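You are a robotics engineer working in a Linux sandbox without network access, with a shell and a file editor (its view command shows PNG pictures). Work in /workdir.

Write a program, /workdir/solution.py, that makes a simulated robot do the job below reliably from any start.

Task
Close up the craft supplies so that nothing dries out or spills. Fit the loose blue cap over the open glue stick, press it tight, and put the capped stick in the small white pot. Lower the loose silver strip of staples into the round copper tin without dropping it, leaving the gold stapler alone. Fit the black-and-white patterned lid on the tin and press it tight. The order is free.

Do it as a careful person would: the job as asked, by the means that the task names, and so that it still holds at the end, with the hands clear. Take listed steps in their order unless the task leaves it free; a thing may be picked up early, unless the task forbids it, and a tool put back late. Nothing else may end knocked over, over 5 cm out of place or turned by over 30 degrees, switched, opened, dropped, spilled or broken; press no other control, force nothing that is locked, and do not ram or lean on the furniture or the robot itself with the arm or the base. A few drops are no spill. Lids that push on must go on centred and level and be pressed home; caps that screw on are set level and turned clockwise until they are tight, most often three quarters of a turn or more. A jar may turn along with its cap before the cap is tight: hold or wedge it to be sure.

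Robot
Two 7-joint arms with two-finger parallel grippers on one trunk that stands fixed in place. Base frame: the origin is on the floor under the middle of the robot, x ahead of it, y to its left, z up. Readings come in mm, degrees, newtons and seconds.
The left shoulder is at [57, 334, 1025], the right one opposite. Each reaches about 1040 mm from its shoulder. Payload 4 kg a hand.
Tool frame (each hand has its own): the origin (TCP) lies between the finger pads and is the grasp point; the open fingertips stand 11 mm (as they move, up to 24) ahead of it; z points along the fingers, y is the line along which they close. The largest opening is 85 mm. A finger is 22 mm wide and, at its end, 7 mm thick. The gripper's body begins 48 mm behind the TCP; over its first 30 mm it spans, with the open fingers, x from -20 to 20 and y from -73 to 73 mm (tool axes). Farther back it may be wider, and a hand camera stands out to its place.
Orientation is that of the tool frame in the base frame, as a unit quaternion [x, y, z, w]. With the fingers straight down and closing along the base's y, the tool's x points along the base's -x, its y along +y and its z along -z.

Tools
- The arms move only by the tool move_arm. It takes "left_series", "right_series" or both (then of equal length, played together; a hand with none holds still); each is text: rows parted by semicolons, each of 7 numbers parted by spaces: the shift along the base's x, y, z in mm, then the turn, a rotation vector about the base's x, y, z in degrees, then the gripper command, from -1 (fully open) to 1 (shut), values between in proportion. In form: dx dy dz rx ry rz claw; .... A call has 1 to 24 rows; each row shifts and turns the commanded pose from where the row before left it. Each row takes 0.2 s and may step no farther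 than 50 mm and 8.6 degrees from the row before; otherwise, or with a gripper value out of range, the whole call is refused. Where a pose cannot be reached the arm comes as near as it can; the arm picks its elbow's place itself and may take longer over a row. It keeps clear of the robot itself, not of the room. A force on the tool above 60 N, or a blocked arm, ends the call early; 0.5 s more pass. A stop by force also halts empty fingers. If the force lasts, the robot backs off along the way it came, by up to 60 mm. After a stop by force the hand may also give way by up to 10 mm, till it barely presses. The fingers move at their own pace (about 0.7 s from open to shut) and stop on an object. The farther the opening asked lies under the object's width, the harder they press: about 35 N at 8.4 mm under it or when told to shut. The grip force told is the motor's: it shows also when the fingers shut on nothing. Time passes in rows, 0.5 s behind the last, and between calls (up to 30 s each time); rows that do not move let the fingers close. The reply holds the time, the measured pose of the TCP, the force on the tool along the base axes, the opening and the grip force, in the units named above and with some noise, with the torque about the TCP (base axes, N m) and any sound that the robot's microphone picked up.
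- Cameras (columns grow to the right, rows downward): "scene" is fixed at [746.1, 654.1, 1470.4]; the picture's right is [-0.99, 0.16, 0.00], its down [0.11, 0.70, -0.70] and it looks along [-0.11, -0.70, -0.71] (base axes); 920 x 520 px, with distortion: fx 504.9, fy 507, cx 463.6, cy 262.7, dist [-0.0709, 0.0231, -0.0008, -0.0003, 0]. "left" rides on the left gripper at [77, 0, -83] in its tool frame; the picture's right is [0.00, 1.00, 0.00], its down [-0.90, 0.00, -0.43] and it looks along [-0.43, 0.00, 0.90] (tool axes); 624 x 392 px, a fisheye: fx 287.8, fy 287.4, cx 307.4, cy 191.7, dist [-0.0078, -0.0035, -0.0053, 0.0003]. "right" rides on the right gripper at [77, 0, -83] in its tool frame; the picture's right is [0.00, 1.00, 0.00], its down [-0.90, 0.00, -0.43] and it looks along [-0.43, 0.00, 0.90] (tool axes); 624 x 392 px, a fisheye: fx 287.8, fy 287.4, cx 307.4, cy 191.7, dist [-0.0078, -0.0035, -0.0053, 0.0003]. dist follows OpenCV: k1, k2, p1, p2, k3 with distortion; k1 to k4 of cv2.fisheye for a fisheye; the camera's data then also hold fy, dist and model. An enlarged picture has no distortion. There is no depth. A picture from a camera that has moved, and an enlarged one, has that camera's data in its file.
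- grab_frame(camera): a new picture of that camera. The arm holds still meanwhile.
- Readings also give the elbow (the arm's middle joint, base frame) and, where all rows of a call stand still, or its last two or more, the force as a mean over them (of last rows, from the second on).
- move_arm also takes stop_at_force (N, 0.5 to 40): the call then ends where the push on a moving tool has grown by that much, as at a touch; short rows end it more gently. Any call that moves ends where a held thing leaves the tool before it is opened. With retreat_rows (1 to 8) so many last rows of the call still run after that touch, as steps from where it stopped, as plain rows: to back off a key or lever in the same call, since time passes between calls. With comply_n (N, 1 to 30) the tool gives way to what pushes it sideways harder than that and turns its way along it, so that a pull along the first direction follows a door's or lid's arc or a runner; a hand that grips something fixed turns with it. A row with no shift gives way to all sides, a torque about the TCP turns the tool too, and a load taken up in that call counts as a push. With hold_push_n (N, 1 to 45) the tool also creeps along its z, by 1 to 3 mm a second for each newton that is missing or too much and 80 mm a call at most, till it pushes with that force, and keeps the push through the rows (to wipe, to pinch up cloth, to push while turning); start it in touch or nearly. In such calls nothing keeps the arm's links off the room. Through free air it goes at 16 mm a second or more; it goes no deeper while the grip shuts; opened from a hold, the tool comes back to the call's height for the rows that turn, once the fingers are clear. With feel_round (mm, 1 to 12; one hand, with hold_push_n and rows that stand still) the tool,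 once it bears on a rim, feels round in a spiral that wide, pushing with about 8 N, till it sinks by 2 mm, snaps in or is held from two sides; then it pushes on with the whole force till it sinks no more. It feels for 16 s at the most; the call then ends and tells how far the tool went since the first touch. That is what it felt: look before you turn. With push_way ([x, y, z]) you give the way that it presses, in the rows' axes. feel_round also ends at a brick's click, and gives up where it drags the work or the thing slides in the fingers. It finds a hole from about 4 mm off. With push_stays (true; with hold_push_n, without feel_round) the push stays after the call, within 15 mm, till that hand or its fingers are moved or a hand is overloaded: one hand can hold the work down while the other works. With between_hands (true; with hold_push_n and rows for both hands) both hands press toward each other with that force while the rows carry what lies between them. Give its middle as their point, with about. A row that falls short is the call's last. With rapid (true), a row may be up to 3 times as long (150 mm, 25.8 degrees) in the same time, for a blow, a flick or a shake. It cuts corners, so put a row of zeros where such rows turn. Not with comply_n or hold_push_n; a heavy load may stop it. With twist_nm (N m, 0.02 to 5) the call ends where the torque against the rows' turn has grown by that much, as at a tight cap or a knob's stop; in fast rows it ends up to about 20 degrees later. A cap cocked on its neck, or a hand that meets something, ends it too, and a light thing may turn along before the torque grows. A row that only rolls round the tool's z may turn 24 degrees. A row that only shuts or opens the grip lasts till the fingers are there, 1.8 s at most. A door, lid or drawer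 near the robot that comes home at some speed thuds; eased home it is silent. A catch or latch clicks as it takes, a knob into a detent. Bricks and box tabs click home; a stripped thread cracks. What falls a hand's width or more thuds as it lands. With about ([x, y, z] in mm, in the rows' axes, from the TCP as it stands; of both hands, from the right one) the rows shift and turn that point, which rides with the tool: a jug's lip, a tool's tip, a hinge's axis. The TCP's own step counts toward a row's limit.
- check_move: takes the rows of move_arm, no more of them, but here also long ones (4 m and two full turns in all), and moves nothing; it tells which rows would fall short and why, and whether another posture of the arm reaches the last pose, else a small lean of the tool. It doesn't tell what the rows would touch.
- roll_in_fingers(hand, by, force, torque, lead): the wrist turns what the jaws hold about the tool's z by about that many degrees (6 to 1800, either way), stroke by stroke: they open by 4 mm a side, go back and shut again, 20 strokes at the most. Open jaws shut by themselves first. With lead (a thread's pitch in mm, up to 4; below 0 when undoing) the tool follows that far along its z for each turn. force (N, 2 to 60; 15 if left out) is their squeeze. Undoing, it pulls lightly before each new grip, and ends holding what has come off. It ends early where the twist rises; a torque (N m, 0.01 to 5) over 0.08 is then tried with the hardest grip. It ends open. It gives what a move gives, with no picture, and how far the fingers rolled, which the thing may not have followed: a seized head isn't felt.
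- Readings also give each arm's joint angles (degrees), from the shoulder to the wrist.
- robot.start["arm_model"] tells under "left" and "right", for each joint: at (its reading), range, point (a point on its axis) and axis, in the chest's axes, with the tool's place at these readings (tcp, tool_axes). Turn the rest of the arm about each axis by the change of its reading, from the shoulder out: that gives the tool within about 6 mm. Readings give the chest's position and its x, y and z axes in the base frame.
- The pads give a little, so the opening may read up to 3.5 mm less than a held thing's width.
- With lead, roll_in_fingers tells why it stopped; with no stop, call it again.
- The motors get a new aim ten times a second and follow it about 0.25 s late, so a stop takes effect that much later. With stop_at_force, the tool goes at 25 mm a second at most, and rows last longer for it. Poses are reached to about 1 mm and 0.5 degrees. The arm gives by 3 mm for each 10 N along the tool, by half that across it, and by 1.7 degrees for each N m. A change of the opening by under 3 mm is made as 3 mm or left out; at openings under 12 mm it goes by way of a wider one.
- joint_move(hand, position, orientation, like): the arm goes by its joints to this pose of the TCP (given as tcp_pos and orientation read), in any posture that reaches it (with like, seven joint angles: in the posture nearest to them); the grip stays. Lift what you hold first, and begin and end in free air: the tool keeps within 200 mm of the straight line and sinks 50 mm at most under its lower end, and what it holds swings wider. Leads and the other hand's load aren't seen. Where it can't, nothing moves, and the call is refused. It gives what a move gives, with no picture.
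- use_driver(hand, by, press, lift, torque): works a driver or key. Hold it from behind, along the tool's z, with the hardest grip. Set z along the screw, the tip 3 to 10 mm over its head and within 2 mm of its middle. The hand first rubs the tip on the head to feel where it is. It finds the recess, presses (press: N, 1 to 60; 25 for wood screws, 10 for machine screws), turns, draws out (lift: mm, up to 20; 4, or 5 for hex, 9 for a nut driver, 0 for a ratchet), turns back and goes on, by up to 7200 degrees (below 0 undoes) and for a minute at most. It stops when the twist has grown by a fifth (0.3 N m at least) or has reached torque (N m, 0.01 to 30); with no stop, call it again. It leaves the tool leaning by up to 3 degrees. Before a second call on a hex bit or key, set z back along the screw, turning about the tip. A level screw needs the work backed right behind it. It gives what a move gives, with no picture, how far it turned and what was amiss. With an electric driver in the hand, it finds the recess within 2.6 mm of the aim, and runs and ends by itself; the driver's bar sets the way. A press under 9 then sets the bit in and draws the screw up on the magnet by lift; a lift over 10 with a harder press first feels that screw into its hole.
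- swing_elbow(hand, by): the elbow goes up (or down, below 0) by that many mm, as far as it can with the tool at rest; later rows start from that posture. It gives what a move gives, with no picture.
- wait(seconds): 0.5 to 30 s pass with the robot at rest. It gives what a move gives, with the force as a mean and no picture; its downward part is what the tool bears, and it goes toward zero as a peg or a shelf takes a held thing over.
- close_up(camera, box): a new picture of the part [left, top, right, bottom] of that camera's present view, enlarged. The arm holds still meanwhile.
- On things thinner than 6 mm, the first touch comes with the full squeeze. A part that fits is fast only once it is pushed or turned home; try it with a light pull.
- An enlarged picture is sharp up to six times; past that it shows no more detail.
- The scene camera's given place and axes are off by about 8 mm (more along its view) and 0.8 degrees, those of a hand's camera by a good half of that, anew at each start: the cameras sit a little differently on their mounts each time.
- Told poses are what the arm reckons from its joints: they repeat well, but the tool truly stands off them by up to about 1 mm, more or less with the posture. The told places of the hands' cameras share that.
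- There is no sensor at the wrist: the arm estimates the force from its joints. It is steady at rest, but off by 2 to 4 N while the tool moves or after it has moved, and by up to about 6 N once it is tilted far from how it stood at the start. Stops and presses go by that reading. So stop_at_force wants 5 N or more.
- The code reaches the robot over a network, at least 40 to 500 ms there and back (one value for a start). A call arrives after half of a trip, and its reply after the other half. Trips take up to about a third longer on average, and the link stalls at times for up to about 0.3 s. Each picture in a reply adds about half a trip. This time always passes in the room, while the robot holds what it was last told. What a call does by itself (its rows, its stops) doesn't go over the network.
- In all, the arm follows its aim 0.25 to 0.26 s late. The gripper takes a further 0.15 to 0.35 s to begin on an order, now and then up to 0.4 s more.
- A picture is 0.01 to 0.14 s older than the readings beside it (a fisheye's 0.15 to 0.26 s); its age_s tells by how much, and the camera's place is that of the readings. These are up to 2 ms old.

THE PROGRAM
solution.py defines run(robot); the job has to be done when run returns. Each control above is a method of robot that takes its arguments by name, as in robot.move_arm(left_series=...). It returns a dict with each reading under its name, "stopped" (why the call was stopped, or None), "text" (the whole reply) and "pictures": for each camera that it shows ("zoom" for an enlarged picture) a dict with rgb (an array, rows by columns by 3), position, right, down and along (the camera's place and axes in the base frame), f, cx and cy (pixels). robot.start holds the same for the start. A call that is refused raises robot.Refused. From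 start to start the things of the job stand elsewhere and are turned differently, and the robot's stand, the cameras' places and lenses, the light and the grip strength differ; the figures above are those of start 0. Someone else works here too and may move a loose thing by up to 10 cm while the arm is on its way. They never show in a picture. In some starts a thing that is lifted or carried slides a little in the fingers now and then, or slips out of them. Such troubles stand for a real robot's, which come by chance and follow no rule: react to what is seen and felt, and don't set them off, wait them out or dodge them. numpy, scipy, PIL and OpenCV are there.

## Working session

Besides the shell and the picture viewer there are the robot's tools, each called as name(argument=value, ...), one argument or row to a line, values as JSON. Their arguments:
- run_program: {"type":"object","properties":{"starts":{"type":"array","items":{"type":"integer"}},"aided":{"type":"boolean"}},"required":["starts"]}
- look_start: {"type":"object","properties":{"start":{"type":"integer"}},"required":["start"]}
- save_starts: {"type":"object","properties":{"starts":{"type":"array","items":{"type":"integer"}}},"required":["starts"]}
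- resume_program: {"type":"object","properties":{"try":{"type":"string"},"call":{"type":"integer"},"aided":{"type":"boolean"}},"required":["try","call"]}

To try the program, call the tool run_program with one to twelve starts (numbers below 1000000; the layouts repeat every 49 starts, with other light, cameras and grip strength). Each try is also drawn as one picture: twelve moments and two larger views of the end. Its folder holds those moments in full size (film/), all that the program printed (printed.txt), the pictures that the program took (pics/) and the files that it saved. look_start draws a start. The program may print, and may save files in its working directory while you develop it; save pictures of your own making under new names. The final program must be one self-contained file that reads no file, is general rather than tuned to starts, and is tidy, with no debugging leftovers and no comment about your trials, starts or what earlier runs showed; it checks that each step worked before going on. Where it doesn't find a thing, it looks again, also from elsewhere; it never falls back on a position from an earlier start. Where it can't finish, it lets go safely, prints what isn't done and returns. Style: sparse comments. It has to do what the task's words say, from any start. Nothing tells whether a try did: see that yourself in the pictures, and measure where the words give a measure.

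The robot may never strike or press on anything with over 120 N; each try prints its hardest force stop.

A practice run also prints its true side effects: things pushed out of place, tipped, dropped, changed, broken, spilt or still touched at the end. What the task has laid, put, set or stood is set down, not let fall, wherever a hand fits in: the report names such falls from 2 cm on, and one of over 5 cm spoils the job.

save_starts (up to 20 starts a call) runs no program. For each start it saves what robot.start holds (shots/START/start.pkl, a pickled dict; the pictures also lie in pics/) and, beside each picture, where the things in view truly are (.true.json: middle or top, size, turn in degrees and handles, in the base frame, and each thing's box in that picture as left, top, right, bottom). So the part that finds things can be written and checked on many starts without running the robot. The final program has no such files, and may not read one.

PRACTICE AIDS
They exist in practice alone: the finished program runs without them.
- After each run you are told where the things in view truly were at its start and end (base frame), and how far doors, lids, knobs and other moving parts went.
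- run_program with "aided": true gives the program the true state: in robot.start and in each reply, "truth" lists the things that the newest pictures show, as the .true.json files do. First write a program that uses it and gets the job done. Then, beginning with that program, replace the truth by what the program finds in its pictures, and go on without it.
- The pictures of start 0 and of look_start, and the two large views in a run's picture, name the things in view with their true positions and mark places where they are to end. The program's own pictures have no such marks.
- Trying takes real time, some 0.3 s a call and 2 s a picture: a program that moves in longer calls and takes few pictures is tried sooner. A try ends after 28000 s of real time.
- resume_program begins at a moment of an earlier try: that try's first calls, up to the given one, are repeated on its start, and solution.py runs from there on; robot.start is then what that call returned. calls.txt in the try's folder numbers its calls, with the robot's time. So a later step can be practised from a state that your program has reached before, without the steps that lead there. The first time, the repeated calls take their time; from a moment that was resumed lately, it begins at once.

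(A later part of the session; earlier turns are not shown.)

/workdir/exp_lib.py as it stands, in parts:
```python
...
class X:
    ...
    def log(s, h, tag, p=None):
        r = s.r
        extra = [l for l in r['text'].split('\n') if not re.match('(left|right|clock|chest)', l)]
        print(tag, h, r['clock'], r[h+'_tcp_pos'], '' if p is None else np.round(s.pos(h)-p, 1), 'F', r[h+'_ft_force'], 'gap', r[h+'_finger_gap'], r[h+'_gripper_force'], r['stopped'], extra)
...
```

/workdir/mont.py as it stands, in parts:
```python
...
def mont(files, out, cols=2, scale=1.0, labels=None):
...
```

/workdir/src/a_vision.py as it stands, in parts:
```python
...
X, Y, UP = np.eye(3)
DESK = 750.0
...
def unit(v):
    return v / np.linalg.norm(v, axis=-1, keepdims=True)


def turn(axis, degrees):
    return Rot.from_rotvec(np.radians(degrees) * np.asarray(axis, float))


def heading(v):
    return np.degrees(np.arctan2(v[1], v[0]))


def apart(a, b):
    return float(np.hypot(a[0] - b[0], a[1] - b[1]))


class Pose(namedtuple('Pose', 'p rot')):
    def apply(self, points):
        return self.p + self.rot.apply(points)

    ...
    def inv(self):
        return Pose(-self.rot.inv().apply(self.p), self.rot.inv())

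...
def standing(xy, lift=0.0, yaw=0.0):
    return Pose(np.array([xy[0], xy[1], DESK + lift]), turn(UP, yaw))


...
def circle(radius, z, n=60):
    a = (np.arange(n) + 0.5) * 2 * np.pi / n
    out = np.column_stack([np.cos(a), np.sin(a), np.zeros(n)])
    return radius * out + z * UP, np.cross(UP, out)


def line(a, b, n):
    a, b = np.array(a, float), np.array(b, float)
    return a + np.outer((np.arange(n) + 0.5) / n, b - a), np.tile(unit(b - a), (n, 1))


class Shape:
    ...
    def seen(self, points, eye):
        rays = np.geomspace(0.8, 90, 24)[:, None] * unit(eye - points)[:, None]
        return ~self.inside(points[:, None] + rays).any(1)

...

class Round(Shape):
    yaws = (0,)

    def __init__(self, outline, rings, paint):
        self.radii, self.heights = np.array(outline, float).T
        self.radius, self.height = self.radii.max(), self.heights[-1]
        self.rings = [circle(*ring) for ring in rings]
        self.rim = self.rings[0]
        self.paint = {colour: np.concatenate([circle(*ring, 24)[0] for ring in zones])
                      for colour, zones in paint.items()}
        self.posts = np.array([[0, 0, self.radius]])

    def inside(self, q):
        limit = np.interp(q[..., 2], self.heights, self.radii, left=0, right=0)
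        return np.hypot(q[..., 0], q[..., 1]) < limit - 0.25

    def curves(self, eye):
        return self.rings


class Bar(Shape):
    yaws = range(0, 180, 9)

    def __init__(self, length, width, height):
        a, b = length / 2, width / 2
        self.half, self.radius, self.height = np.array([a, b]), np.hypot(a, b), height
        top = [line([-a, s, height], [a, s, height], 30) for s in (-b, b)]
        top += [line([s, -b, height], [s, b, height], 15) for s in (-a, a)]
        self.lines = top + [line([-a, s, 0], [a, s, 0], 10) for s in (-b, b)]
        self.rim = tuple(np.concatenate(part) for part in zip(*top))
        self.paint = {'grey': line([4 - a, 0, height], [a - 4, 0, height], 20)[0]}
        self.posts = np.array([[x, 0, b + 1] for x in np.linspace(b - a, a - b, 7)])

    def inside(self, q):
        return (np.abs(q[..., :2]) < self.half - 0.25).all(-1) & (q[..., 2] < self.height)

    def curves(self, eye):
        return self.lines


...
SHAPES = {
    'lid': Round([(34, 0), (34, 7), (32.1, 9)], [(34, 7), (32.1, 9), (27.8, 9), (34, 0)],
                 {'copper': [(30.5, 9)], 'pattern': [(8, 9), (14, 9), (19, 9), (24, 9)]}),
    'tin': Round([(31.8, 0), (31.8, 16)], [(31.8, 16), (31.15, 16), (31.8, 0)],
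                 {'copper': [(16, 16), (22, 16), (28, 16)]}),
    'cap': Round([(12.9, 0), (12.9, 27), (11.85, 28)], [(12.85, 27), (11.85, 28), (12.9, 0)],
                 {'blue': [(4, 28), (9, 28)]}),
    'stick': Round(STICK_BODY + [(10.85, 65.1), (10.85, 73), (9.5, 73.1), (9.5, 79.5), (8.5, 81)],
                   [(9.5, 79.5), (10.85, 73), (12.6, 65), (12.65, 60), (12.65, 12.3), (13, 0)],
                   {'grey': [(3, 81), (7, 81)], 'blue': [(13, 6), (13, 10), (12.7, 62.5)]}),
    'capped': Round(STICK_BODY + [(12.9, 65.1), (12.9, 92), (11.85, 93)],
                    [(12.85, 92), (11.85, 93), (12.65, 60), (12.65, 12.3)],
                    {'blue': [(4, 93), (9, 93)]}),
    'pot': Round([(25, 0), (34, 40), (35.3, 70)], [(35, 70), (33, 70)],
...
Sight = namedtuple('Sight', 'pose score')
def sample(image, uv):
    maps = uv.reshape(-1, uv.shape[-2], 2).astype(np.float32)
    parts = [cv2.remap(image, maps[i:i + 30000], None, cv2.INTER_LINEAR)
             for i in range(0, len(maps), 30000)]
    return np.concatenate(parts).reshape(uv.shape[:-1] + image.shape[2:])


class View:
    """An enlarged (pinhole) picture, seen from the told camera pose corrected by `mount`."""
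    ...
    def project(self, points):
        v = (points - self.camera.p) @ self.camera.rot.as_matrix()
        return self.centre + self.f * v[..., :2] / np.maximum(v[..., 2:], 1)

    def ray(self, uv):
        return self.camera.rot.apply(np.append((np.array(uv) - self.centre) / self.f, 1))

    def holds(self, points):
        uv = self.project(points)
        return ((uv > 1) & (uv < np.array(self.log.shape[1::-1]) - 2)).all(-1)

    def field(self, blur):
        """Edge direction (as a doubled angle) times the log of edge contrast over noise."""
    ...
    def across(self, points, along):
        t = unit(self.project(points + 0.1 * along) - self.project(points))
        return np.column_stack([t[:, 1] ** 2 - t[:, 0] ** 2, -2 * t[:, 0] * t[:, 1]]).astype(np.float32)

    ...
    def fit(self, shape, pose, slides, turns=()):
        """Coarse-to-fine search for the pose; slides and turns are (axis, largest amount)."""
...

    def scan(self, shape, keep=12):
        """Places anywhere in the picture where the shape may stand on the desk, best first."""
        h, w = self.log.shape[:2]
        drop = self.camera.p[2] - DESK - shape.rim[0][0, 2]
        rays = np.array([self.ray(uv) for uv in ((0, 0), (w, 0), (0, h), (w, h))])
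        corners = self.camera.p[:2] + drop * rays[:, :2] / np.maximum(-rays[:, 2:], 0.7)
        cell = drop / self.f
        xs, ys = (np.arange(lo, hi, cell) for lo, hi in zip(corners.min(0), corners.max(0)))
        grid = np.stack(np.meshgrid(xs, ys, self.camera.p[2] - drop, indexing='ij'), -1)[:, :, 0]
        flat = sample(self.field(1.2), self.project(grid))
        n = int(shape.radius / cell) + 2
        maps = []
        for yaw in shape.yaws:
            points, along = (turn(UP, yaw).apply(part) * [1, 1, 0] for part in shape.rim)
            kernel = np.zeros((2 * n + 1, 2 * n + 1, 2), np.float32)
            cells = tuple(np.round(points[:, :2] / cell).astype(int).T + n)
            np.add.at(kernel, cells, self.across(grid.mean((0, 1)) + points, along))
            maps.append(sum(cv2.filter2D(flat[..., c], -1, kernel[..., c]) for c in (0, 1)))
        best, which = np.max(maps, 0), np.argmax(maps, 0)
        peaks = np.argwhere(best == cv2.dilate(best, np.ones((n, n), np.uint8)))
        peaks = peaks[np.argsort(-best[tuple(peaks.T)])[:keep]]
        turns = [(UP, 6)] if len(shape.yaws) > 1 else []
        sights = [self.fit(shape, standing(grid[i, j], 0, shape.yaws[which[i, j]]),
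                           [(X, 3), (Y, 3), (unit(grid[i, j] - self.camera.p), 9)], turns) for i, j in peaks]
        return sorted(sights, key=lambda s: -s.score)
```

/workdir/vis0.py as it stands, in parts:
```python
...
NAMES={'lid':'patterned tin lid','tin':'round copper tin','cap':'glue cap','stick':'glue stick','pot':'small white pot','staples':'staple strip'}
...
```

```bash
cd /workdir && cat t3.py && cat exp_lib.py && cat solution.py
```

```text
import sys,pickle,time,glob; sys.path.insert(0,'src')
from a_vision import *
from vis0 import NAMES
np.set_printoptions(precision=1,suppress=True,linewidth=200)
I=Pose(np.zeros(3),Rot.identity())
for s in (0,3,7,14,29,48):
    d=pickle.load(open(f'runs/008_start{s}/data.pkl','rb'))
    sv=[e for e in d if e['tag']=='survey']; T={}
    for e in sv:
        for t in e['truth']: T[t['name']]=t.get('centre',t.get('top'))
    T.setdefault('small white pot',T.get('white cup'))
    vs=[View(e['pic'],I) for e in sv]; t0=time.time(); out=[]
    for n in NAMES:
        c=[x for v in vs for x in v.scan(SHAPES[n])]
        good=sorted([round(x.score,2) for x in c if apart(x.pose.p,T[NAMES[n]])<15],reverse=True)
        bad=max([(round(x.score,2),tuple(x.pose.p[:2].astype(int).tolist())) for x in c if apart(x.pose.p,T[NAMES[n]])>=15])
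        out.append(f'{n} {good[:3]} bad {bad}')
    print(s,'%.1fs'%(time.time()-t0),' | '.join(out))
import numpy as np, time, re
from scipy.spatial.transform import Rotation as Rot
S = {'left': np.array([60, 330]), 'right': np.array([60, -330])}
def attitude(az, tilt):
    a, t = np.radians(az), np.radians(tilt)
    z = np.array([np.sin(t)*np.cos(a), np.sin(t)*np.sin(a), -np.cos(t)])
    x = np.array([np.cos(t)*np.cos(a), np.cos(t)*np.sin(a), np.sin(t)])
    return Rot.from_matrix(np.column_stack([x, np.cross(z, x), z]))
def tip(gap):
    s = -0.103 + gap/114.3
    return 11 + 57.15*(np.sqrt(1-s*s)-0.767)
def claw(gap): return 1-2*gap/85
def radial(hand, P):
    d = np.array(P[:2])-S[hand]; return np.degrees(np.arctan2(d[1], d[0]))
class X:
    def __init__(s, robot):
        s.robot = robot; s.r = robot.start; s.g = {'left': -1, 'right': -1}; s.T = {}
        s.upd(s.r)
    def upd(s, r):
        for t in r.get('truth', []) or []:
            s.T[t['name']] = t
    def pos(s, h): return np.array(s.r[h+'_tcp_pos'])
    def rot(s, h): return Rot.from_quat(s.r[h+'_orientation'])
    def log(s, h, tag, p=None):
        r = s.r
        extra = [l for l in r['text'].split('\n') if not re.match('(left|right|clock|chest)', l)]
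        print(tag, h, r['clock'], r[h+'_tcp_pos'], '' if p is None else np.round(s.pos(h)-p, 1), 'F', r[h+'_ft_force'], 'gap', r[h+'_finger_gap'], r[h+'_gripper_force'], r['stopped'], extra)
    def rows(s, h, rows, tag='rows', **kw):
        s.r = s.robot.move_arm(**{h+'_series': ';'.join(' '.join('%.3f' % v for v in [*row, s.g[h]]) for row in rows)}, **kw)
        s.log(h, tag)
    def go(s, h, p, q=None, step=45, tag='go', **kw):
        p = np.array(p, float)
        if q is None: q = s.rot(h)
        d = p-s.pos(h); w = np.degrees((q*s.rot(h).inv()).as_rotvec())
        n = int(max(1, np.ceil(np.linalg.norm(d)/step), np.ceil(np.linalg.norm(w)/8)))
        row = ' '.join('%.3f' % v for v in [*(d/n), *(w/n), s.g[h]])
        s.r = s.robot.move_arm(**{h+'_series': ';'.join([row]*n)}, **kw)
        s.log(h, tag, p)
    def grip(s, h, gap):
        s.g[h] = float(np.clip(claw(gap), -1, 1)); s.rows(h, [[0]*6], 'grip')
    def roll(s):
        ser = {}
        for hand in ('left', 'right'):
            m = s.robot.start['arm_model'][hand]
            k = np.sign(m['axis'][6][2])*-np.sign(m['at'][6])
            ser[hand+'_series'] = ';'.join(['0 0 0 0 0 %.1f -1' % (k*22.5)]*8)
        s.r = s.robot.move_arm(**ser)
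    def zoom(s, cam, P, half, names=()):
        r = s.robot.grab_frame(camera=cam); s.upd(r); pic = r['pictures'][cam]
        v = np.array(P)-pic['position']
        x, y, z = v@pic['right'], v@pic['down'], v@pic['along']
        if cam == 'scene': k = pic['f']/z
        else: k = pic['f']*np.arctan2(np.hypot(x, y), z)/np.hypot(x, y)
        u, w = pic['cx']+x*k, pic['cy']+y*k
        H, W = pic['rgb'].shape[:2]
        s.robot.close_up(camera=cam, box=[max(0,int(u-half)), max(0,int(w-half)), min(W,int(u+half)), min(H,int(w+half))])
        for t in r.get('truth', []) or []:
            if t['name'] in names: print('   TRUTH', {k: v for k, v in t.items() if k != 'box'})
def corner_pose(P, az, tilt, gap, back=2):
    q = attitude(az, tilt); a = np.radians(az)
    c = np.array(P, float) - back*np.array([np.cos(a), np.sin(a), 0])
    return c - q.apply([-11, 0, tip(gap)]), q
import numpy as np, time, re
from scipy.spatial.transform import Rotation as Rot
S = {'left': np.array([60, 330]), 'right': np.array([60, -330])}
def attitude(az, tilt):
    a, t = np.radians(az), np.radians(tilt)
    z = np.array([np.sin(t)*np.cos(a), np.sin(t)*np.sin(a), -np.cos(t)])
    x = np.array([np.cos(t)*np.cos(a), np.cos(t)*np.sin(a), np.sin(t)])
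    return Rot.from_matrix(np.column_stack([x, np.cross(z, x), z]))
def tip(gap):
    s = -0.103 + gap/114.3
    return 11 + 57.15*(np.sqrt(1-s*s)-0.767)
def claw(gap): return 1-2*gap/85
def radial(hand, P):
    d = np.array(P[:2])-S[hand]; return np.degrees(np.arctan2(d[1], d[0]))
class X:
    def __init__(s, robot):
        s.robot = robot; s.r = robot.start; s.g = {'left': -1, 'right': -1}; s.T = {}
        s.upd(s.r)
    def upd(s, r):
        for t in r.get('truth', []) or []:
            s.T[t['name']] = t
    def pos(s, h): return np.array(s.r[h+'_tcp_pos'])
    def rot(s, h): return Rot.from_quat(s.r[h+'_orientation'])
    def log(s, h, tag, p=None):
        r = s.r
        extra = [l for l in r['text'].split('\n') if not re.match('(left|right|clock|chest)', l)]
        print(tag, h, r['clock'], r[h+'_tcp_pos'], '' if p is None else np.round(s.pos(h)-p, 1), 'F', r[h+'_ft_force'], 'gap', r[h+'_finger_gap'], r[h+'_gripper_force'], r['stopped'], extra)
    def rows(s, h, rows, tag='rows', **kw):
        s.r = s.robot.move_arm(**{h+'_series': ';'.join(' '.join('%.3f' % v for v in [*row, s.g[h]]) for row in rows)}, **kw)
        s.log(h, tag)
    def go(s, h, p, q=None, step=45, tag='go', **kw):
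        p = np.array(p, float)
        if q is None: q = s.rot(h)
        d = p-s.pos(h); w = np.degrees((q*s.rot(h).inv()).as_rotvec())
        n = int(max(1, np.ceil(np.linalg.norm(d)/step), np.ceil(np.linalg.norm(w)/8)))
        row = ' '.join('%.3f' % v for v in [*(d/n), *(w/n), s.g[h]])
        s.r = s.robot.move_arm(**{h+'_series': ';'.join([row]*n)}, **kw)
        s.log(h, tag, p)
    def grip(s, h, gap):
        s.g[h] = float(np.clip(claw(gap), -1, 1)); s.rows(h, [[0]*6], 'grip')
    def roll(s):
        ser = {}
        for hand in ('left', 'right'):
            m = s.robot.start['arm_model'][hand]
            k = np.sign(m['axis'][6][2])*-np.sign(m['at'][6])
            ser[hand+'_series'] = ';'.join(['0 0 0 0 0 %.1f -1' % (k*22.5)]*8)
        s.r = s.robot.move_arm(**ser)
    def zoom(s, cam, P, half, names=()):
        r = s.robot.grab_frame(camera=cam); s.upd(r); pic = r['pictures'][cam]
        v = np.array(P)-pic['position']
        x, y, z = v@pic['right'], v@pic['down'], v@pic['along']
        if cam == 'scene': k = pic['f']/z
        else: k = pic['f']*np.arctan2(np.hypot(x, y), z)/np.hypot(x, y)
        u, w = pic['cx']+x*k, pic['cy']+y*k
        H, W = pic['rgb'].shape[:2]
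        s.robot.close_up(camera=cam, box=[max(0,int(u-half)), max(0,int(w-half)), min(W,int(u+half)), min(H,int(w+half))])
        for t in r.get('truth', []) or []:
            if t['name'] in names: print('   TRUTH', {k: v for k, v in t.items() if k != 'box'})
def corner_pose(P, az, tilt, gap, back=2):
    q = attitude(az, tilt); a = np.radians(az)
    c = np.array(P, float) - back*np.array([np.cos(a), np.sin(a), 0])
    return c - q.apply([-11, 0, tip(gap)]), q
def run(robot):
    import sys, pickle
    sys.stdout = open('log.txt', 'w')
    x = X(robot); x.roll(); data = []
    sc = robot.start['pictures']['scene']
    x.go('right', [450, -400, 1050], attitude(0, 20))
    h = 'left'; P = np.array([760., 230, 900])
    v = sc['position']-(P+[-60, 0, 60]); v /= np.linalg.norm(v)
    z = np.array([0, 0, -1.]); z -= v*(z@v); z /= np.linalg.norm(z)
    def shot():
        x.r = robot.wait(seconds=0.5)
        d = x.pos(h)-x.rot(h).apply([0, 0, 90])-sc['position']; u = sc['cx']+sc['f']*(d@sc['right'])/(d@sc['along']); w = sc['cy']+sc['f']*(d@sc['down'])/(d@sc['along'])
        r = robot.close_up(camera='scene', box=[int(u-150), int(max(0, w-130)), int(u+150), int(min(520, w+130))])
        data.append(dict(pic=r['pictures']['zoom'], tcp=x.pos(h), q=x.rot(h).as_quat(), gap=x.r[h+'_finger_gap']))
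    x.go(h, P, Rot.from_matrix(np.column_stack([v, np.cross(z, v), z])))
    for g in (85, 26, 0): x.grip(h, g); shot()
    y = v
    x.go(h, P, Rot.from_matrix(np.column_stack([np.cross(y, z), y, z])))
    shot()
    pickle.dump(data, open('data.pkl', 'wb')); sys.stdout.flush()
    robot.close_up(camera='scene', box=[0, 0, 60, 60])
```

```bash
cd /workdir && cat mont.py vis0.py t2.py && ls runs/008_start0 runs/008_start0/pics | head -60
```

```text
import sys, cv2, numpy as np
def mont(files, out, cols=2, scale=1.0, labels=None):
    ims=[]
    for i,f in enumerate(files):
        im=cv2.imread(f) if isinstance(f,str) else f
        if scale!=1: im=cv2.resize(im,None,fx=scale,fy=scale,interpolation=cv2.INTER_AREA if scale<1 else cv2.INTER_CUBIC)
        im=im.copy()
        lab = labels[i] if labels else (f[-28:] if isinstance(f,str) else str(i))
        cv2.putText(im,lab,(5,15),0,0.45,(0,255,255),1)
        ims.append(im)
    h=max(i.shape[0] for i in ims); w=max(i.shape[1] for i in ims)
    rows=(len(ims)+cols-1)//cols
    M=np.zeros((rows*h,cols*w,3),np.uint8)
    for i,im in enumerate(ims):
        M[(i//cols)*h:(i//cols)*h+im.shape[0],(i%cols)*w:(i%cols)*w+im.shape[1]]=im
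    cv2.imwrite(out,M)
if __name__=='__main__':
    mont(sys.argv[4:],sys.argv[1],int(sys.argv[2]),float(sys.argv[3]))
import numpy as np, cv2, itertools, pickle, glob
from scipy.spatial.transform import Rotation as Rot
from scipy.optimize import least_squares
UP=np.array([0,0,1.])
def unit(v): return v/np.linalg.norm(v,axis=-1,keepdims=True)
def sample(img, uv):
    sh=uv.shape[:-1]; m=uv.reshape(-1,sh[-1],2).astype(np.float32)
    out=[cv2.remap(img,m[i:i+30000],None,cv2.INTER_LINEAR) for i in range(0,len(m),30000)]
    return np.concatenate(out).reshape(sh+img.shape[2:])
class View:
    def __init__(s,pic,mount=np.zeros(6)):
        s.told=Rot.from_matrix(np.column_stack([pic['right'],pic['down'],pic['along']])).as_matrix()
        s.told_at=np.array(pic['position'])
        s.R=s.told@Rot.from_rotvec(mount[3:]).as_matrix(); s.C=s.told_at+s.told@mount[:3]
        s.f=pic['f']; s.c=np.array([pic['cx'],pic['cy']]); s.rgb=pic['rgb']
        s.log=np.log(s.rgb.astype(np.float32)+15); s.fields={}
    def project(s,P):
        v=(P-s.C)@s.R
        return s.c+s.f*v[...,:2]/np.maximum(v[...,2:],1)
    def field(s,sig):
        if sig not in s.fields:
            g=cv2.GaussianBlur(s.log,(0,0),sig)
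            gx,gy=(cv2.Sobel(g,cv2.CV_32F,a,1-a)*(sig*2.5/8) for a in (1,0))
            xx,yy,xy=(gx*gx).mean(2),(gy*gy).mean(2),(gx*gy).mean(2)
            e=xx+yy+1e-9; k=0.03**2+3*np.median(e)
            s.fields[sig]=np.dstack([xx-yy,2*xy])*(np.log1p(e/k)/e)[...,None]
        return s.fields[sig]
def ring_edges(rings,hull,eye,n=72):
    a=(np.arange(n)+.5)*2*np.pi/n; u=np.column_stack([np.cos(a),np.sin(a),0*a])
    P=np.concatenate([r*u+z*UP for r,z in rings]); T=np.tile(np.cross(UP,u),(len(rings),1)); idx=np.repeat(np.arange(len(rings)),n)
    zs=np.arange(0.25,hull[-1][1],0.5); R=np.interp(zs,[h[1] for h in hull],[h[0] for h in hull])
    k=(zs[None]-P[:,2:])/(eye[2]-P[:,2:])
    rho=np.linalg.norm(P[:,None,:2]+k[...,None]*(eye[:2]-P[:,:2])[:,None],axis=2)
    vis=~((k>0)&(rho<R-0.15)&(zs[None]-P[:,2:]>1.0)).any(1)
    return P[vis],T[vis],idx[vis]
def search(view,P,T,moves,sig):
    uv=view.project(P); t=unit(view.project(P+0.1*T)-uv)
    w=np.column_stack([t[:,1]**2-t[:,0]**2,-2*t[:,0]*t[:,1]]).astype(np.float32)
    J=np.array([view.project(P+d)-uv for d,n in moves])
    g=np.array(list(itertools.product(*[range(-n,n+1) for d,n in moves])),float)
    sc=(sample(view.field(sig),uv+np.tensordot(g,J,1))*w).sum(2)
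    m=sc.mean(1); i=m.argmax()
    return g[i],m[i],sc[i]
def fit(view,rings,hull,at,reach=12,rng=6):
    at=np.array(at,float); px=np.linalg.norm(at-view.C)/view.f
    for sig,step,n,rs,rn in ((5,1.0,reach,3,rng//3),(2.5,0.4,4,1,3 if rng else 0),(1.2,0.15,4,0.4,3 if rng else 0),(1.2,0.04,4,0.12,3 if rng else 0)):
        P,T,idx=ring_edges(rings,hull,view.C-at)
        ray=unit(at+UP*hull[-1][1]-view.C)
        ax=np.array([[step,0,0],[0,step,0],ray*rs])
        g,m,sc=search(view,P+at,T,list(zip(ax,(n,n,rn))),sig); at=at+g@ax
    return at,m,[round(float(sc[idx==i].mean()),1) if (idx==i).any() else None for i in range(len(rings))]
MODELS={
 'lid':([(34,7.5),(32.2,9),(28,9),(34,0)],[(34,0),(34,7.5),(32.2,9)]),
 'tin':([(32,16),(31.3,16),(32,0)],[(32,0),(32,16)]),
 'cap':([(13.25,27),(12.3,28),(13.25,0)],[(13.25,0),(13.25,27),(12.3,28)]),
 'stick':([(9.5,79.5),(10.85,73),(12.6,65),(12.6,59),(12.6,12),(13,0)],[(13,0),(13,12),(12.6,12.1),(12.6,65),(10.85,65.1),(10.85,73),(9.5,73.1),(9.5,79.5),(8.5,81)]),
 'pot':([(35.5,70),(33.5,70)],[(30,0),(35.5,70)]),
}
NAMES={'lid':'patterned tin lid','tin':'round copper tin','cap':'glue cap','stick':'glue stick','pot':'small white pot','staples':'staple strip'}
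def truth(e,tag):
    for t in e['truth']:
        if t['name']==NAMES[tag] or (tag=='pot' and t['name']=='white cup'): return np.array([*t.get('centre',t.get('top'))[:2],750.]),t['yaw']
    return None,None
from vis0 import *
np.set_printoptions(precision=2,suppress=True,linewidth=200)
starts=(0,3,7,14,29,48)
obs=[]
for s in starts:
    d=pickle.load(open(f'runs/008_start{s}/data.pkl','rb'))
    for e in d:
        if e['tag'] in MODELS:
            p,_=truth(e,e['tag'])
            if p is None: continue
            obs.append(dict(s=s,tag=e['tag'],hand=e['hand'],v=View(e['pic']),p=p,at=p))
def score(o,rings,hull,at,sig=1.2):
    P,T,idx=ring_edges(rings,hull,o['v'].C-at)
    return search(o['v'],P+at,T,[(UP,0)],sig)[2].sum()
# shape up to scale: alternate pose fit and per-ring search
for tag in MODELS:
    rings,hull=MODELS[tag]; rings=list(rings)
    O=[o for o in obs if o['tag']==tag]
    for it in range(3):
        for o in O:
            o['at'],o['m'],o['per']=fit(o['v'],rings,hull,o['at'],reach=12 if it==0 else 1,rng=15 if it==0 else 3)
        O=[o for o in O if o['m']>1]
        for i,(r,z) in enumerate(rings):
            if i==0 and tag!='stick' or i==2 and tag=='stick': continue
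            c=[(r+a,z+b) for a in np.arange(-.3,.31,.1) for b in np.arange(-1.5,1.51,.5)]
            sc=np.zeros(len(c))
            for o in O:
                P,T,idx=ring_edges([rings[i]],hull,o['v'].C-o['at'])
                if len(P)==0: continue
                u=unit(P*[1,1,0])
                g,m,_=search(o['v'],P+o['at'],T,[(UP,0)],1.2)
                uv=o['v'].project(P+o['at']); t=unit(o['v'].project(P+o['at']+.1*T)-uv); w=np.column_stack([t[:,1]**2-t[:,0]**2,-2*t[:,0]*t[:,1]])
                Q=np.array([o['v'].project(u*a+UP*b+o['at']) for a,b in c])
                sc+=(sample(o['v'].field(1.2),Q)*w).sum((1,2))
            rings[i]=tuple(round(float(x),2) for x in c[sc.argmax()])
        print(tag,rings,np.mean([o['m'] for o in O]).round(2))
    MODELS[tag]=(rings,hull)
    for o in O: o['at'],o['m'],o['per']=fit(o['v'],rings,hull,o['at'],reach=1,rng=3)
obs=[o for o in obs if o['m']>1]
tags=list(MODELS); cams=sorted({(o['s'],o['hand']) for o in obs}); things=sorted({(o['s'],o['tag']) for o in obs})
H={t:MODELS[t][1][-1][1] for t in tags}
def res(x,show=False):
    sc=x[:5]; M=x[5:5+6*len(cams)].reshape(-1,6); X=x[5+6*len(cams):].reshape(-1,2); r=[]
    for o in obs:
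        v=o['v']; m=M[cams.index((o['s'],o['hand']))]
        loc=(o['at']+UP*H[o['tag']]-v.told_at)@v.told*(1+sc[tags.index(o['tag'])]/100)
        w=v.told_at+v.told@(m[:3]+Rot.from_rotvec(np.radians(m[3:])).apply(loc))
        e=w-[*X[things.index((o['s'],o['tag']))],750+H[o['tag']]-0.4]
        if show: print(o['s'],o['tag'],e,(w-o['p'])[:2])
        r+=list(e/[.2,.2,.5 if o['tag'] in('lid','tin','cap') else 2])
    return np.concatenate([r,(M/[3,3,3,.3,.3,.3]).ravel()])
x0=np.concatenate([np.zeros(5+6*len(cams))]+[[o for o in obs if (o['s'],o['tag'])==t][0]['p'][:2] for t in things])
r=least_squares(res,x0,loss='soft_l1'); res(r.x,True)
print(dict(zip(tags,r.x[:5].round(2)))); print(r.x[5:5+6*len(cams)].reshape(-1,6))
runs/008_start0:
calls.txt
data.pkl
film
film.png
log.txt
pics
printed.txt
solution.py

runs/008_start0/pics:
000_left.json
000_left.png
000_right.json
000_right.png
000_scene.json
000_scene.png
005_zoom.json
005_zoom.png
006_zoom.json
006_zoom.png
009_zoom.json
009_zoom.png
010_zoom.json
010_zoom.png
017_zoom.json
017_zoom.png
021_zoom.json
021_zoom.png
025_zoom.json
025_zoom.png
028_zoom.json
028_zoom.png
032_zoom.json
032_zoom.png
038_zoom.json
038_zoom.png
047_zoom.json
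047_zoom.png
050_zoom.json
050_zoom.png
054_zoom.json
054_zoom.png
057_zoom.json
057_zoom.png
061_zoom.json
061_zoom.png
067_zoom.json
067_zoom.png
070_zoom.json
070_zoom.png
076_zoom.json
076_zoom.png
082_zoom.json
082_zoom.png
088_zoom.json
088_zoom.png
```

```bash
cd /workdir && python3 -c "
import pickle,numpy as np
from PIL import Image
ims=[]
for s in (0,3):
    d=pickle.load(open(f'runs/008_start{s}/data.pkl','rb'))
    ims.append(np.hstack([e['pic']['rgb'] for e in d if e['tag']=='survey']))
    print(d[0]['pic'].keys(), d[0]['truth'][:2])
Image.fromarray(np.vstack(ims)).resize((1872,936)).save('tmp/sv.png')
"
```

```text
dict_keys(['position', 'right', 'down', 'along', 'f', 'cx', 'cy', 'age_s', 'rgb']) [{'name': 'glue stick', 'centre': [807.0, 57.0, 790.0], 'size': [26.0, 26.0, 81.0], 'yaw': 172.0, 'tilt': 0, 'foot_top_z': [750.0, 831.0]}, {'name': 'white cup', 'top': [822.0, 153.0, 754.0], 'size': [40.0, 40.0], 'yaw': 167.0}]
dict_keys(['position', 'right', 'down', 'along', 'f', 'cx', 'cy', 'age_s', 'rgb']) [{'name': 'glue stick', 'centre': [656.0, -253.0, 790.0], 'size': [26.0, 26.0, 81.0], 'yaw': -6.0, 'tilt': 0, 'foot_top_z': [750.0, 831.0]}, {'name': 'white cup', 'top': [713.0, 56.0, 754.0], 'size': [40.0, 40.0], 'yaw': -6.0}]
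```

View /workdir/tmp/sv.png

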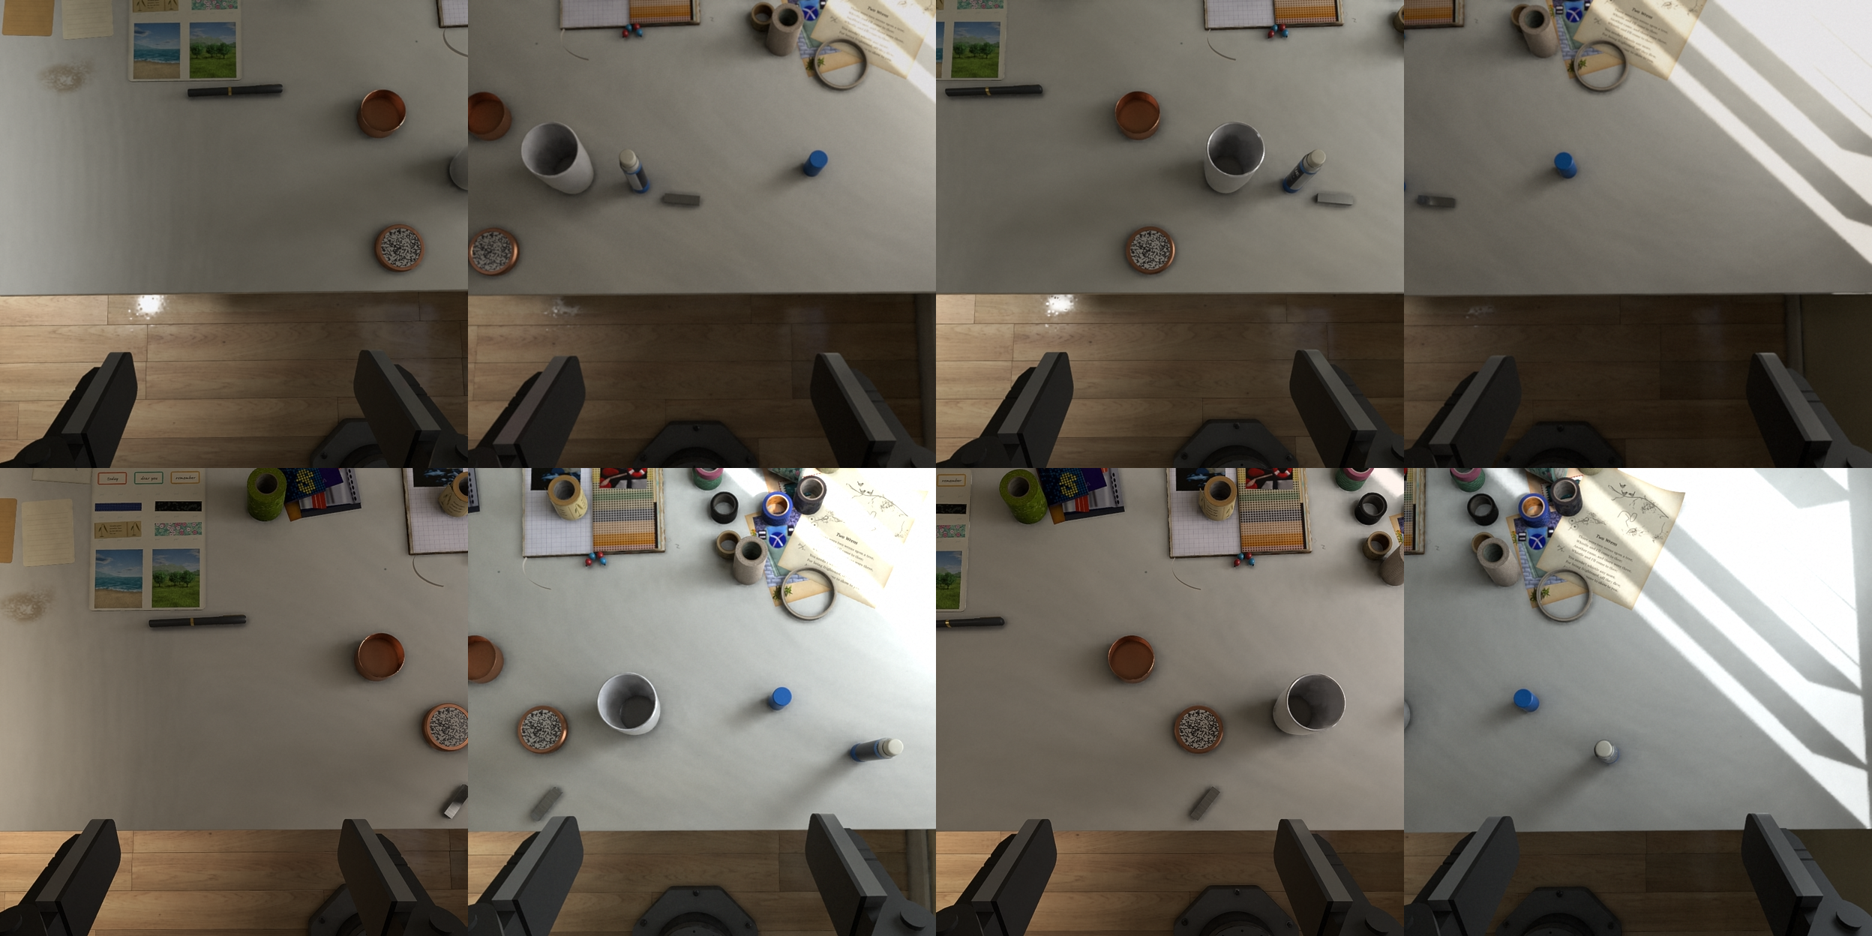

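```bash
cd /workdir && python3 - <<'E'
import pickle,numpy as np
np.set_printoptions(precision=2,suppress=True,linewidth=200)
s=pickle.load(open('shots/0/start.pkl','rb'))
for h in ('left','right'):
    m=s['arm_model'][h]
    for k,v in m.items(): print(h,k,np.array(v).round(2).tolist())
print(s.keys())
E
python3 - <<'E'
import pickle,numpy as np,sys
sys.path.insert(0,'/workdir/src'); sys.path.insert(0,'/workdir')
from mont import mont
ims=[];lab=[]
for s in (0,3,14):
    d=pickle.load(open(f'/workdir/runs/008_start{s}/data.pkl','rb'))
    for e in d:
        if e['tag'] in('stick','pot','staples'):
            ims.append(e['pic']['rgb'][...,::-1].copy()); lab.append(f"{s} {e['tag']} f{e['pic']['f']:.0f}")
mont(ims,'/workdir/tmp/m.png',5,0.55,lab)
E
```

```text
left at [-37.31, 28.25, -86.46, 89.68, 28.22, 88.57, 130.62]
left range [[-175.0, 175.0], [-126.0, 126.0], [-175.0, 175.0], [2.0, 145.0], [-175.0, 175.0], [-117.0, 117.0], [-175.0, 175.0]]
left point [[60.0, 330.0, -128.4], [56.7, 334.3, 0.0], [132.1, 399.7, 185.3], [207.1, 456.4, 373.6], [338.4, 294.4, 371.6], [407.2, 213.9, 369.0], [407.2, 213.7, 201.6]]
left axis [[0.0, 0.0, -1.0], [-0.61, 0.8, 0.0], [0.38, 0.29, 0.88], [0.66, 0.58, -0.47], [0.65, -0.76, -0.02], [0.76, 0.65, 0.0], [0.0, -0.0, -1.0]]Traceback (most recent call last):
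  File "<stdin>", line 6, in <module>
numpy._core._exceptions._UFuncOutputCastingError: Cannot cast ufunc 'multiply' output from dtype('float64') to dtype('bool') with casting rule 'same_kind'
```

View /workdir/tmp/m.png

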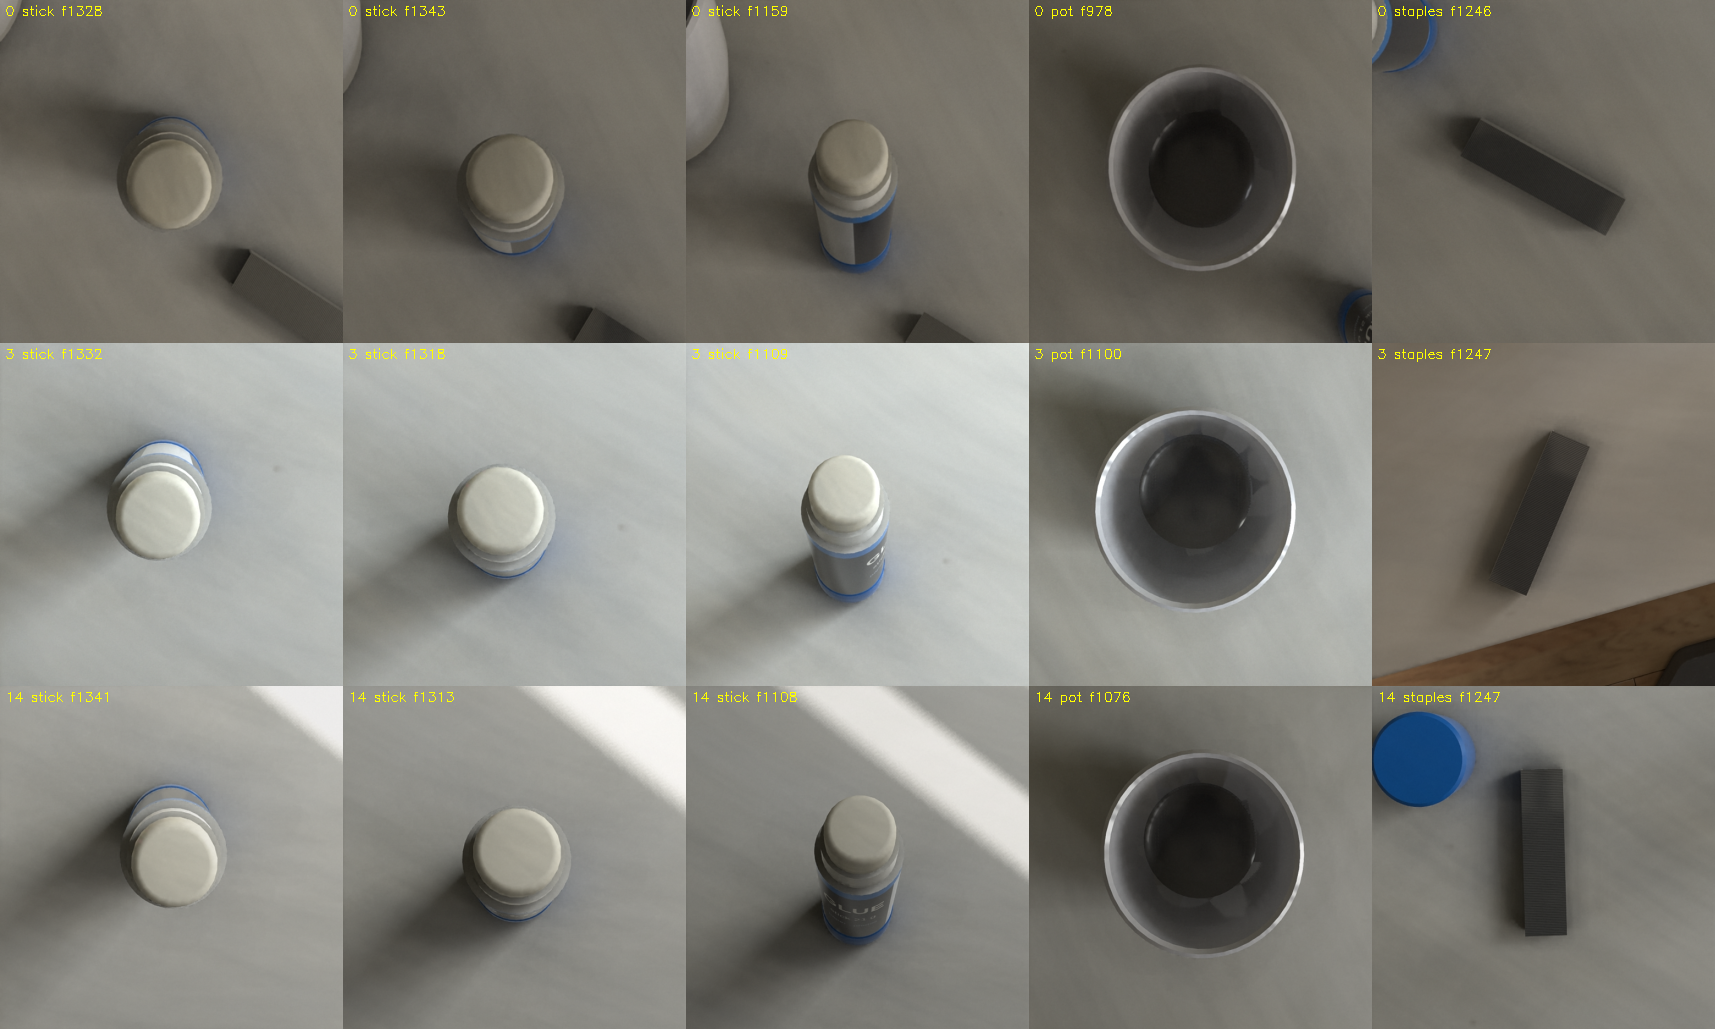

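```bash
cd /workdir && python3 - <<'E'
import re
s=open('src/a_vision.py').read()
a=s.index('class Round(Shape):'); b=s.index('class Bar(Shape):')
s=s[:a]+'''class Round(Shape):
    yaws = (0,)

    def __init__(self, outline, rings, paint, side=None):
        self.radii, self.heights = np.array(outline, float).T
        self.radius, self.height = self.radii.max(), self.heights[-1]
        self.rings = self.rims = [circle(*ring) for ring in rings]
        self.side = side
        self.paint = {colour: np.concatenate([circle(*ring, 24)[0] for ring in zones])
                      for colour, zones in paint.items()}
        self.posts = np.array([[0, 0, self.radius]])

    def inside(self, q):
        limit = np.interp(q[..., 2], self.heights, self.radii, left=0, right=0)
        return np.hypot(q[..., 0], q[..., 1]) < limit - 0.25

    def curves(self, eye):
        away = np.hypot(*eye[:2])
        if not self.side or away < 3 * self.radius:
            return self.rings
        radius, low, high = self.side
        grazing = np.degrees(np.arccos(radius / away))
        feet = [turn(UP, heading(eye) + s * grazing).apply(radius * X) for s in (-1, 1)]
        return self.rings + [line(foot + low * UP, foot + high * UP, int(high - low) // 2) for foot in feet]


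'''+s[b:]
s=s.replace("self.rim = tuple(np.concatenate(part) for part in zip(*top))","self.rims = [tuple(np.concatenate(part) for part in zip(*top))]")
s=s.replace("""{'blue': [(4, 28), (9, 28)]}),""","""{'blue': [(4, 28), (9, 28)]}, (12.9, 1, 26)),""")
s=s.replace("""'blue': [(13, 6), (13, 10), (12.7, 62.5)]}),""","""'blue': [(13, 6), (13, 10), (12.7, 62.5)]}, (12.6, 13, 64)),""")
s=s.replace("""{'blue': [(4, 93), (9, 93)]}),""","""{'blue': [(4, 93), (9, 93)]}, (12.7, 13, 91)),""")
a=s.index('    def scan(')
s=s[:a]+'''    def plain(self, points):
        """How bare the desk looks at these points, from 0 to 1 each."""
        return np.clip(1.5 - np.linalg.norm(sample(self.field(1.2), self.project(points)), axis=-1), 0, 1)

    def alone(self, shape, pose):
        around = np.concatenate([circle(gap + r, 0, 24)[0] + [x, y, 0]
                                 for x, y, r in shape.posts for gap in (10, 16, 22)])
        outside = np.linalg.norm(around[:, None, :2] - shape.posts[:, :2], axis=2) > shape.posts[:, 2] + 8
        around = around[outside.all(1)]
        return self.plain(pose.apply(around[shape.seen(around, pose.inv().apply(self.camera.p))])).mean()

    def scan(self, shape, keep=10):
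        """Places anywhere in the picture where the shape may stand on the desk."""
        h, w = self.log.shape[:2]
        drop = self.camera.p[2] - DESK - shape.height
        rays = np.array([self.ray(uv) for uv in ((0, 0), (w, 0), (0, h), (w, h))])
        corners = self.camera.p[:2] + drop * rays[:, :2] / np.maximum(-rays[:, 2:], 0.7)
        cell = drop / self.f
        xs, ys = (np.arange(lo, hi, cell) for lo, hi in zip(corners.min(0), corners.max(0)))
        grid = np.stack(np.meshgrid(xs, ys, DESK, indexing='ij'), -1)[:, :, 0]
        n = int(shape.radius / cell) + 2
        maps = np.zeros((len(shape.yaws),) + grid.shape[:2], np.float32)
        for rim in shape.rims:
            level = grid + rim[0][0, 2] * UP
            flat = sample(self.field(1.2), self.project(level))
            for i, yaw in enumerate(shape.yaws):
                points, along = (turn(UP, yaw).apply(part) * [1, 1, 0] for part in rim)
                kernel = np.zeros((2 * n + 1, 2 * n + 1, 2), np.float32)
                cells = tuple(np.round(points[:, :2] / cell).astype(int).T + n)
                np.add.at(kernel, cells, self.across(level.mean((0, 1)) + points, along))
                maps[i] += sum(cv2.filter2D(flat[..., c], -1, kernel[..., c]) for c in (0, 1))
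        bare = cv2.blur(self.plain(grid), (2 * n + int(40 / cell),) * 2)
        best, which = maps.max(0) * bare ** 2, maps.argmax(0)
        peaks = np.argwhere(best == cv2.dilate(best, np.ones((n, n), np.uint8)))
        peaks = peaks[np.argsort(-best[tuple(peaks.T)])[:keep]]
        turns = [(UP, 6)] if len(shape.yaws) > 1 else []
        sights = [self.fit(shape, standing(grid[i, j], 0, shape.yaws[which[i, j]]),
                           [(X, 3), (Y, 3), (unit(grid[i, j] - self.camera.p), 9)], turns) for i, j in peaks]
        return [Sight(pose, score * self.alone(shape, pose)) for pose, score in sights if score > 0.2]


def spot(shape, views):
    """Likely places of the shape, best first; every view that holds a place has its say."""
    found = sorted((s for view in views for s in view.scan(shape)), key=lambda s: -s.score)
    places = []
    for pose, score in found[:8]:
        if all(apart(pose.p, other.pose.p) > 15 for other in places):
            top = pose.apply(circle(shape.radius, shape.height)[0])
            votes = [view.fit(shape, pose, [(X, 14), (Y, 14)]).score for view in views if view.holds(top).all()]
            places.append(Sight(pose, score * (1 + np.mean(votes or [0])) / 2))
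    return sorted(places, key=lambda s: -s.score)
'''
open('src/a_vision.py','w').write(s)
E
cat > t3.py <<'E'
import sys,pickle,time,glob; sys.path.insert(0,'src')
from a_vision import *
from vis0 import NAMES
np.set_printoptions(precision=1,suppress=True,linewidth=200)
I=Pose(np.zeros(3),Rot.identity())
for s in (0,3,7,14,29,48):
    d=pickle.load(open(f'runs/008_start{s}/data.pkl','rb'))
    sv=[e for e in d if e['tag']=='survey']; T={}
    for e in sv:
        for t in e['truth']: T[t['name']]=t.get('centre',t.get('top'))
    T.setdefault('small white pot',T.get('white cup'))
    vs=[View(e['pic'],I) for e in sv]; t0=time.time(); out=[]
    for n in NAMES:
        c=spot(SHAPES[n],vs)
        good=sorted([round(float(x.score),2) for x in c if apart(x.pose.p,T[NAMES[n]])<15],reverse=True)
        bad=max([(round(float(x.score),2),tuple(x.pose.p[:2].astype(int).tolist())) for x in c if apart(x.pose.p,T[NAMES[n]])>=15]+[(0,)])
        out.append(f'{n} {good[:3]} bad {bad}')
    print(s,'%.1fs'%(time.time()-t0),' | '.join(out))
E
python3 t3.py
```

```text
0 8.3s lid [0.87] bad (0,) | tin [0.58] bad (0.22, (705, 265)) | cap [0.62] bad (0.33, (1024, 67)) | stick [] bad (0,) | pot [0.76] bad (0.72, (937, -207)) | staples [0.64] bad (0.37, (1046, 155))
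3 8.1s lid [0.77] bad (0,) | tin [0.54] bad (0.19, (687, 191)) | cap [0.67] bad (0,) | stick [0.16] bad (0,) | pot [0.79] bad (0.62, (855, -161)) | staples [0.61] bad (0.35, (950, 204))
7 8.2s lid [0.78] bad (0,) | tin [0.64] bad (0.22, (614, -19)) | cap [0.57] bad (0,) | stick [0.5] bad (0,) | pot [0.63] bad (0.61, (856, -248)) | staples [0.68] bad (0.34, (565, 657))
14 8.1s lid [0.78] bad (0,) | tin [0.64] bad (0.31, (569, -133)) | cap [0.46] bad (0.13, (1051, 267)) | stick [] bad (0,) | pot [0.79] bad (0.72, (896, -250)) | staples [0.64] bad (0.2, (1069, 219))
29 7.9s lid [0.81] bad (0.5, (703, 14)) | tin [0.66] bad (0.22, (706, 42)) | cap [0.61] bad (0.28, (1024, 77)) | stick [] bad (0,) | pot [0.8] bad (0.67, (931, -206)) | staples [0.71] bad (0.53, (441, 158))
48 8.0s lid [0.82] bad (0,) | tin [0.63] bad (0.2, (702, 3)) | cap [0.63] bad (0.22, (1016, 20)) | stick [] bad (0,) | pot [0.75] bad (0.82, (918, -281)) | staples [0.67] bad (0.34, (1038, 106))
```

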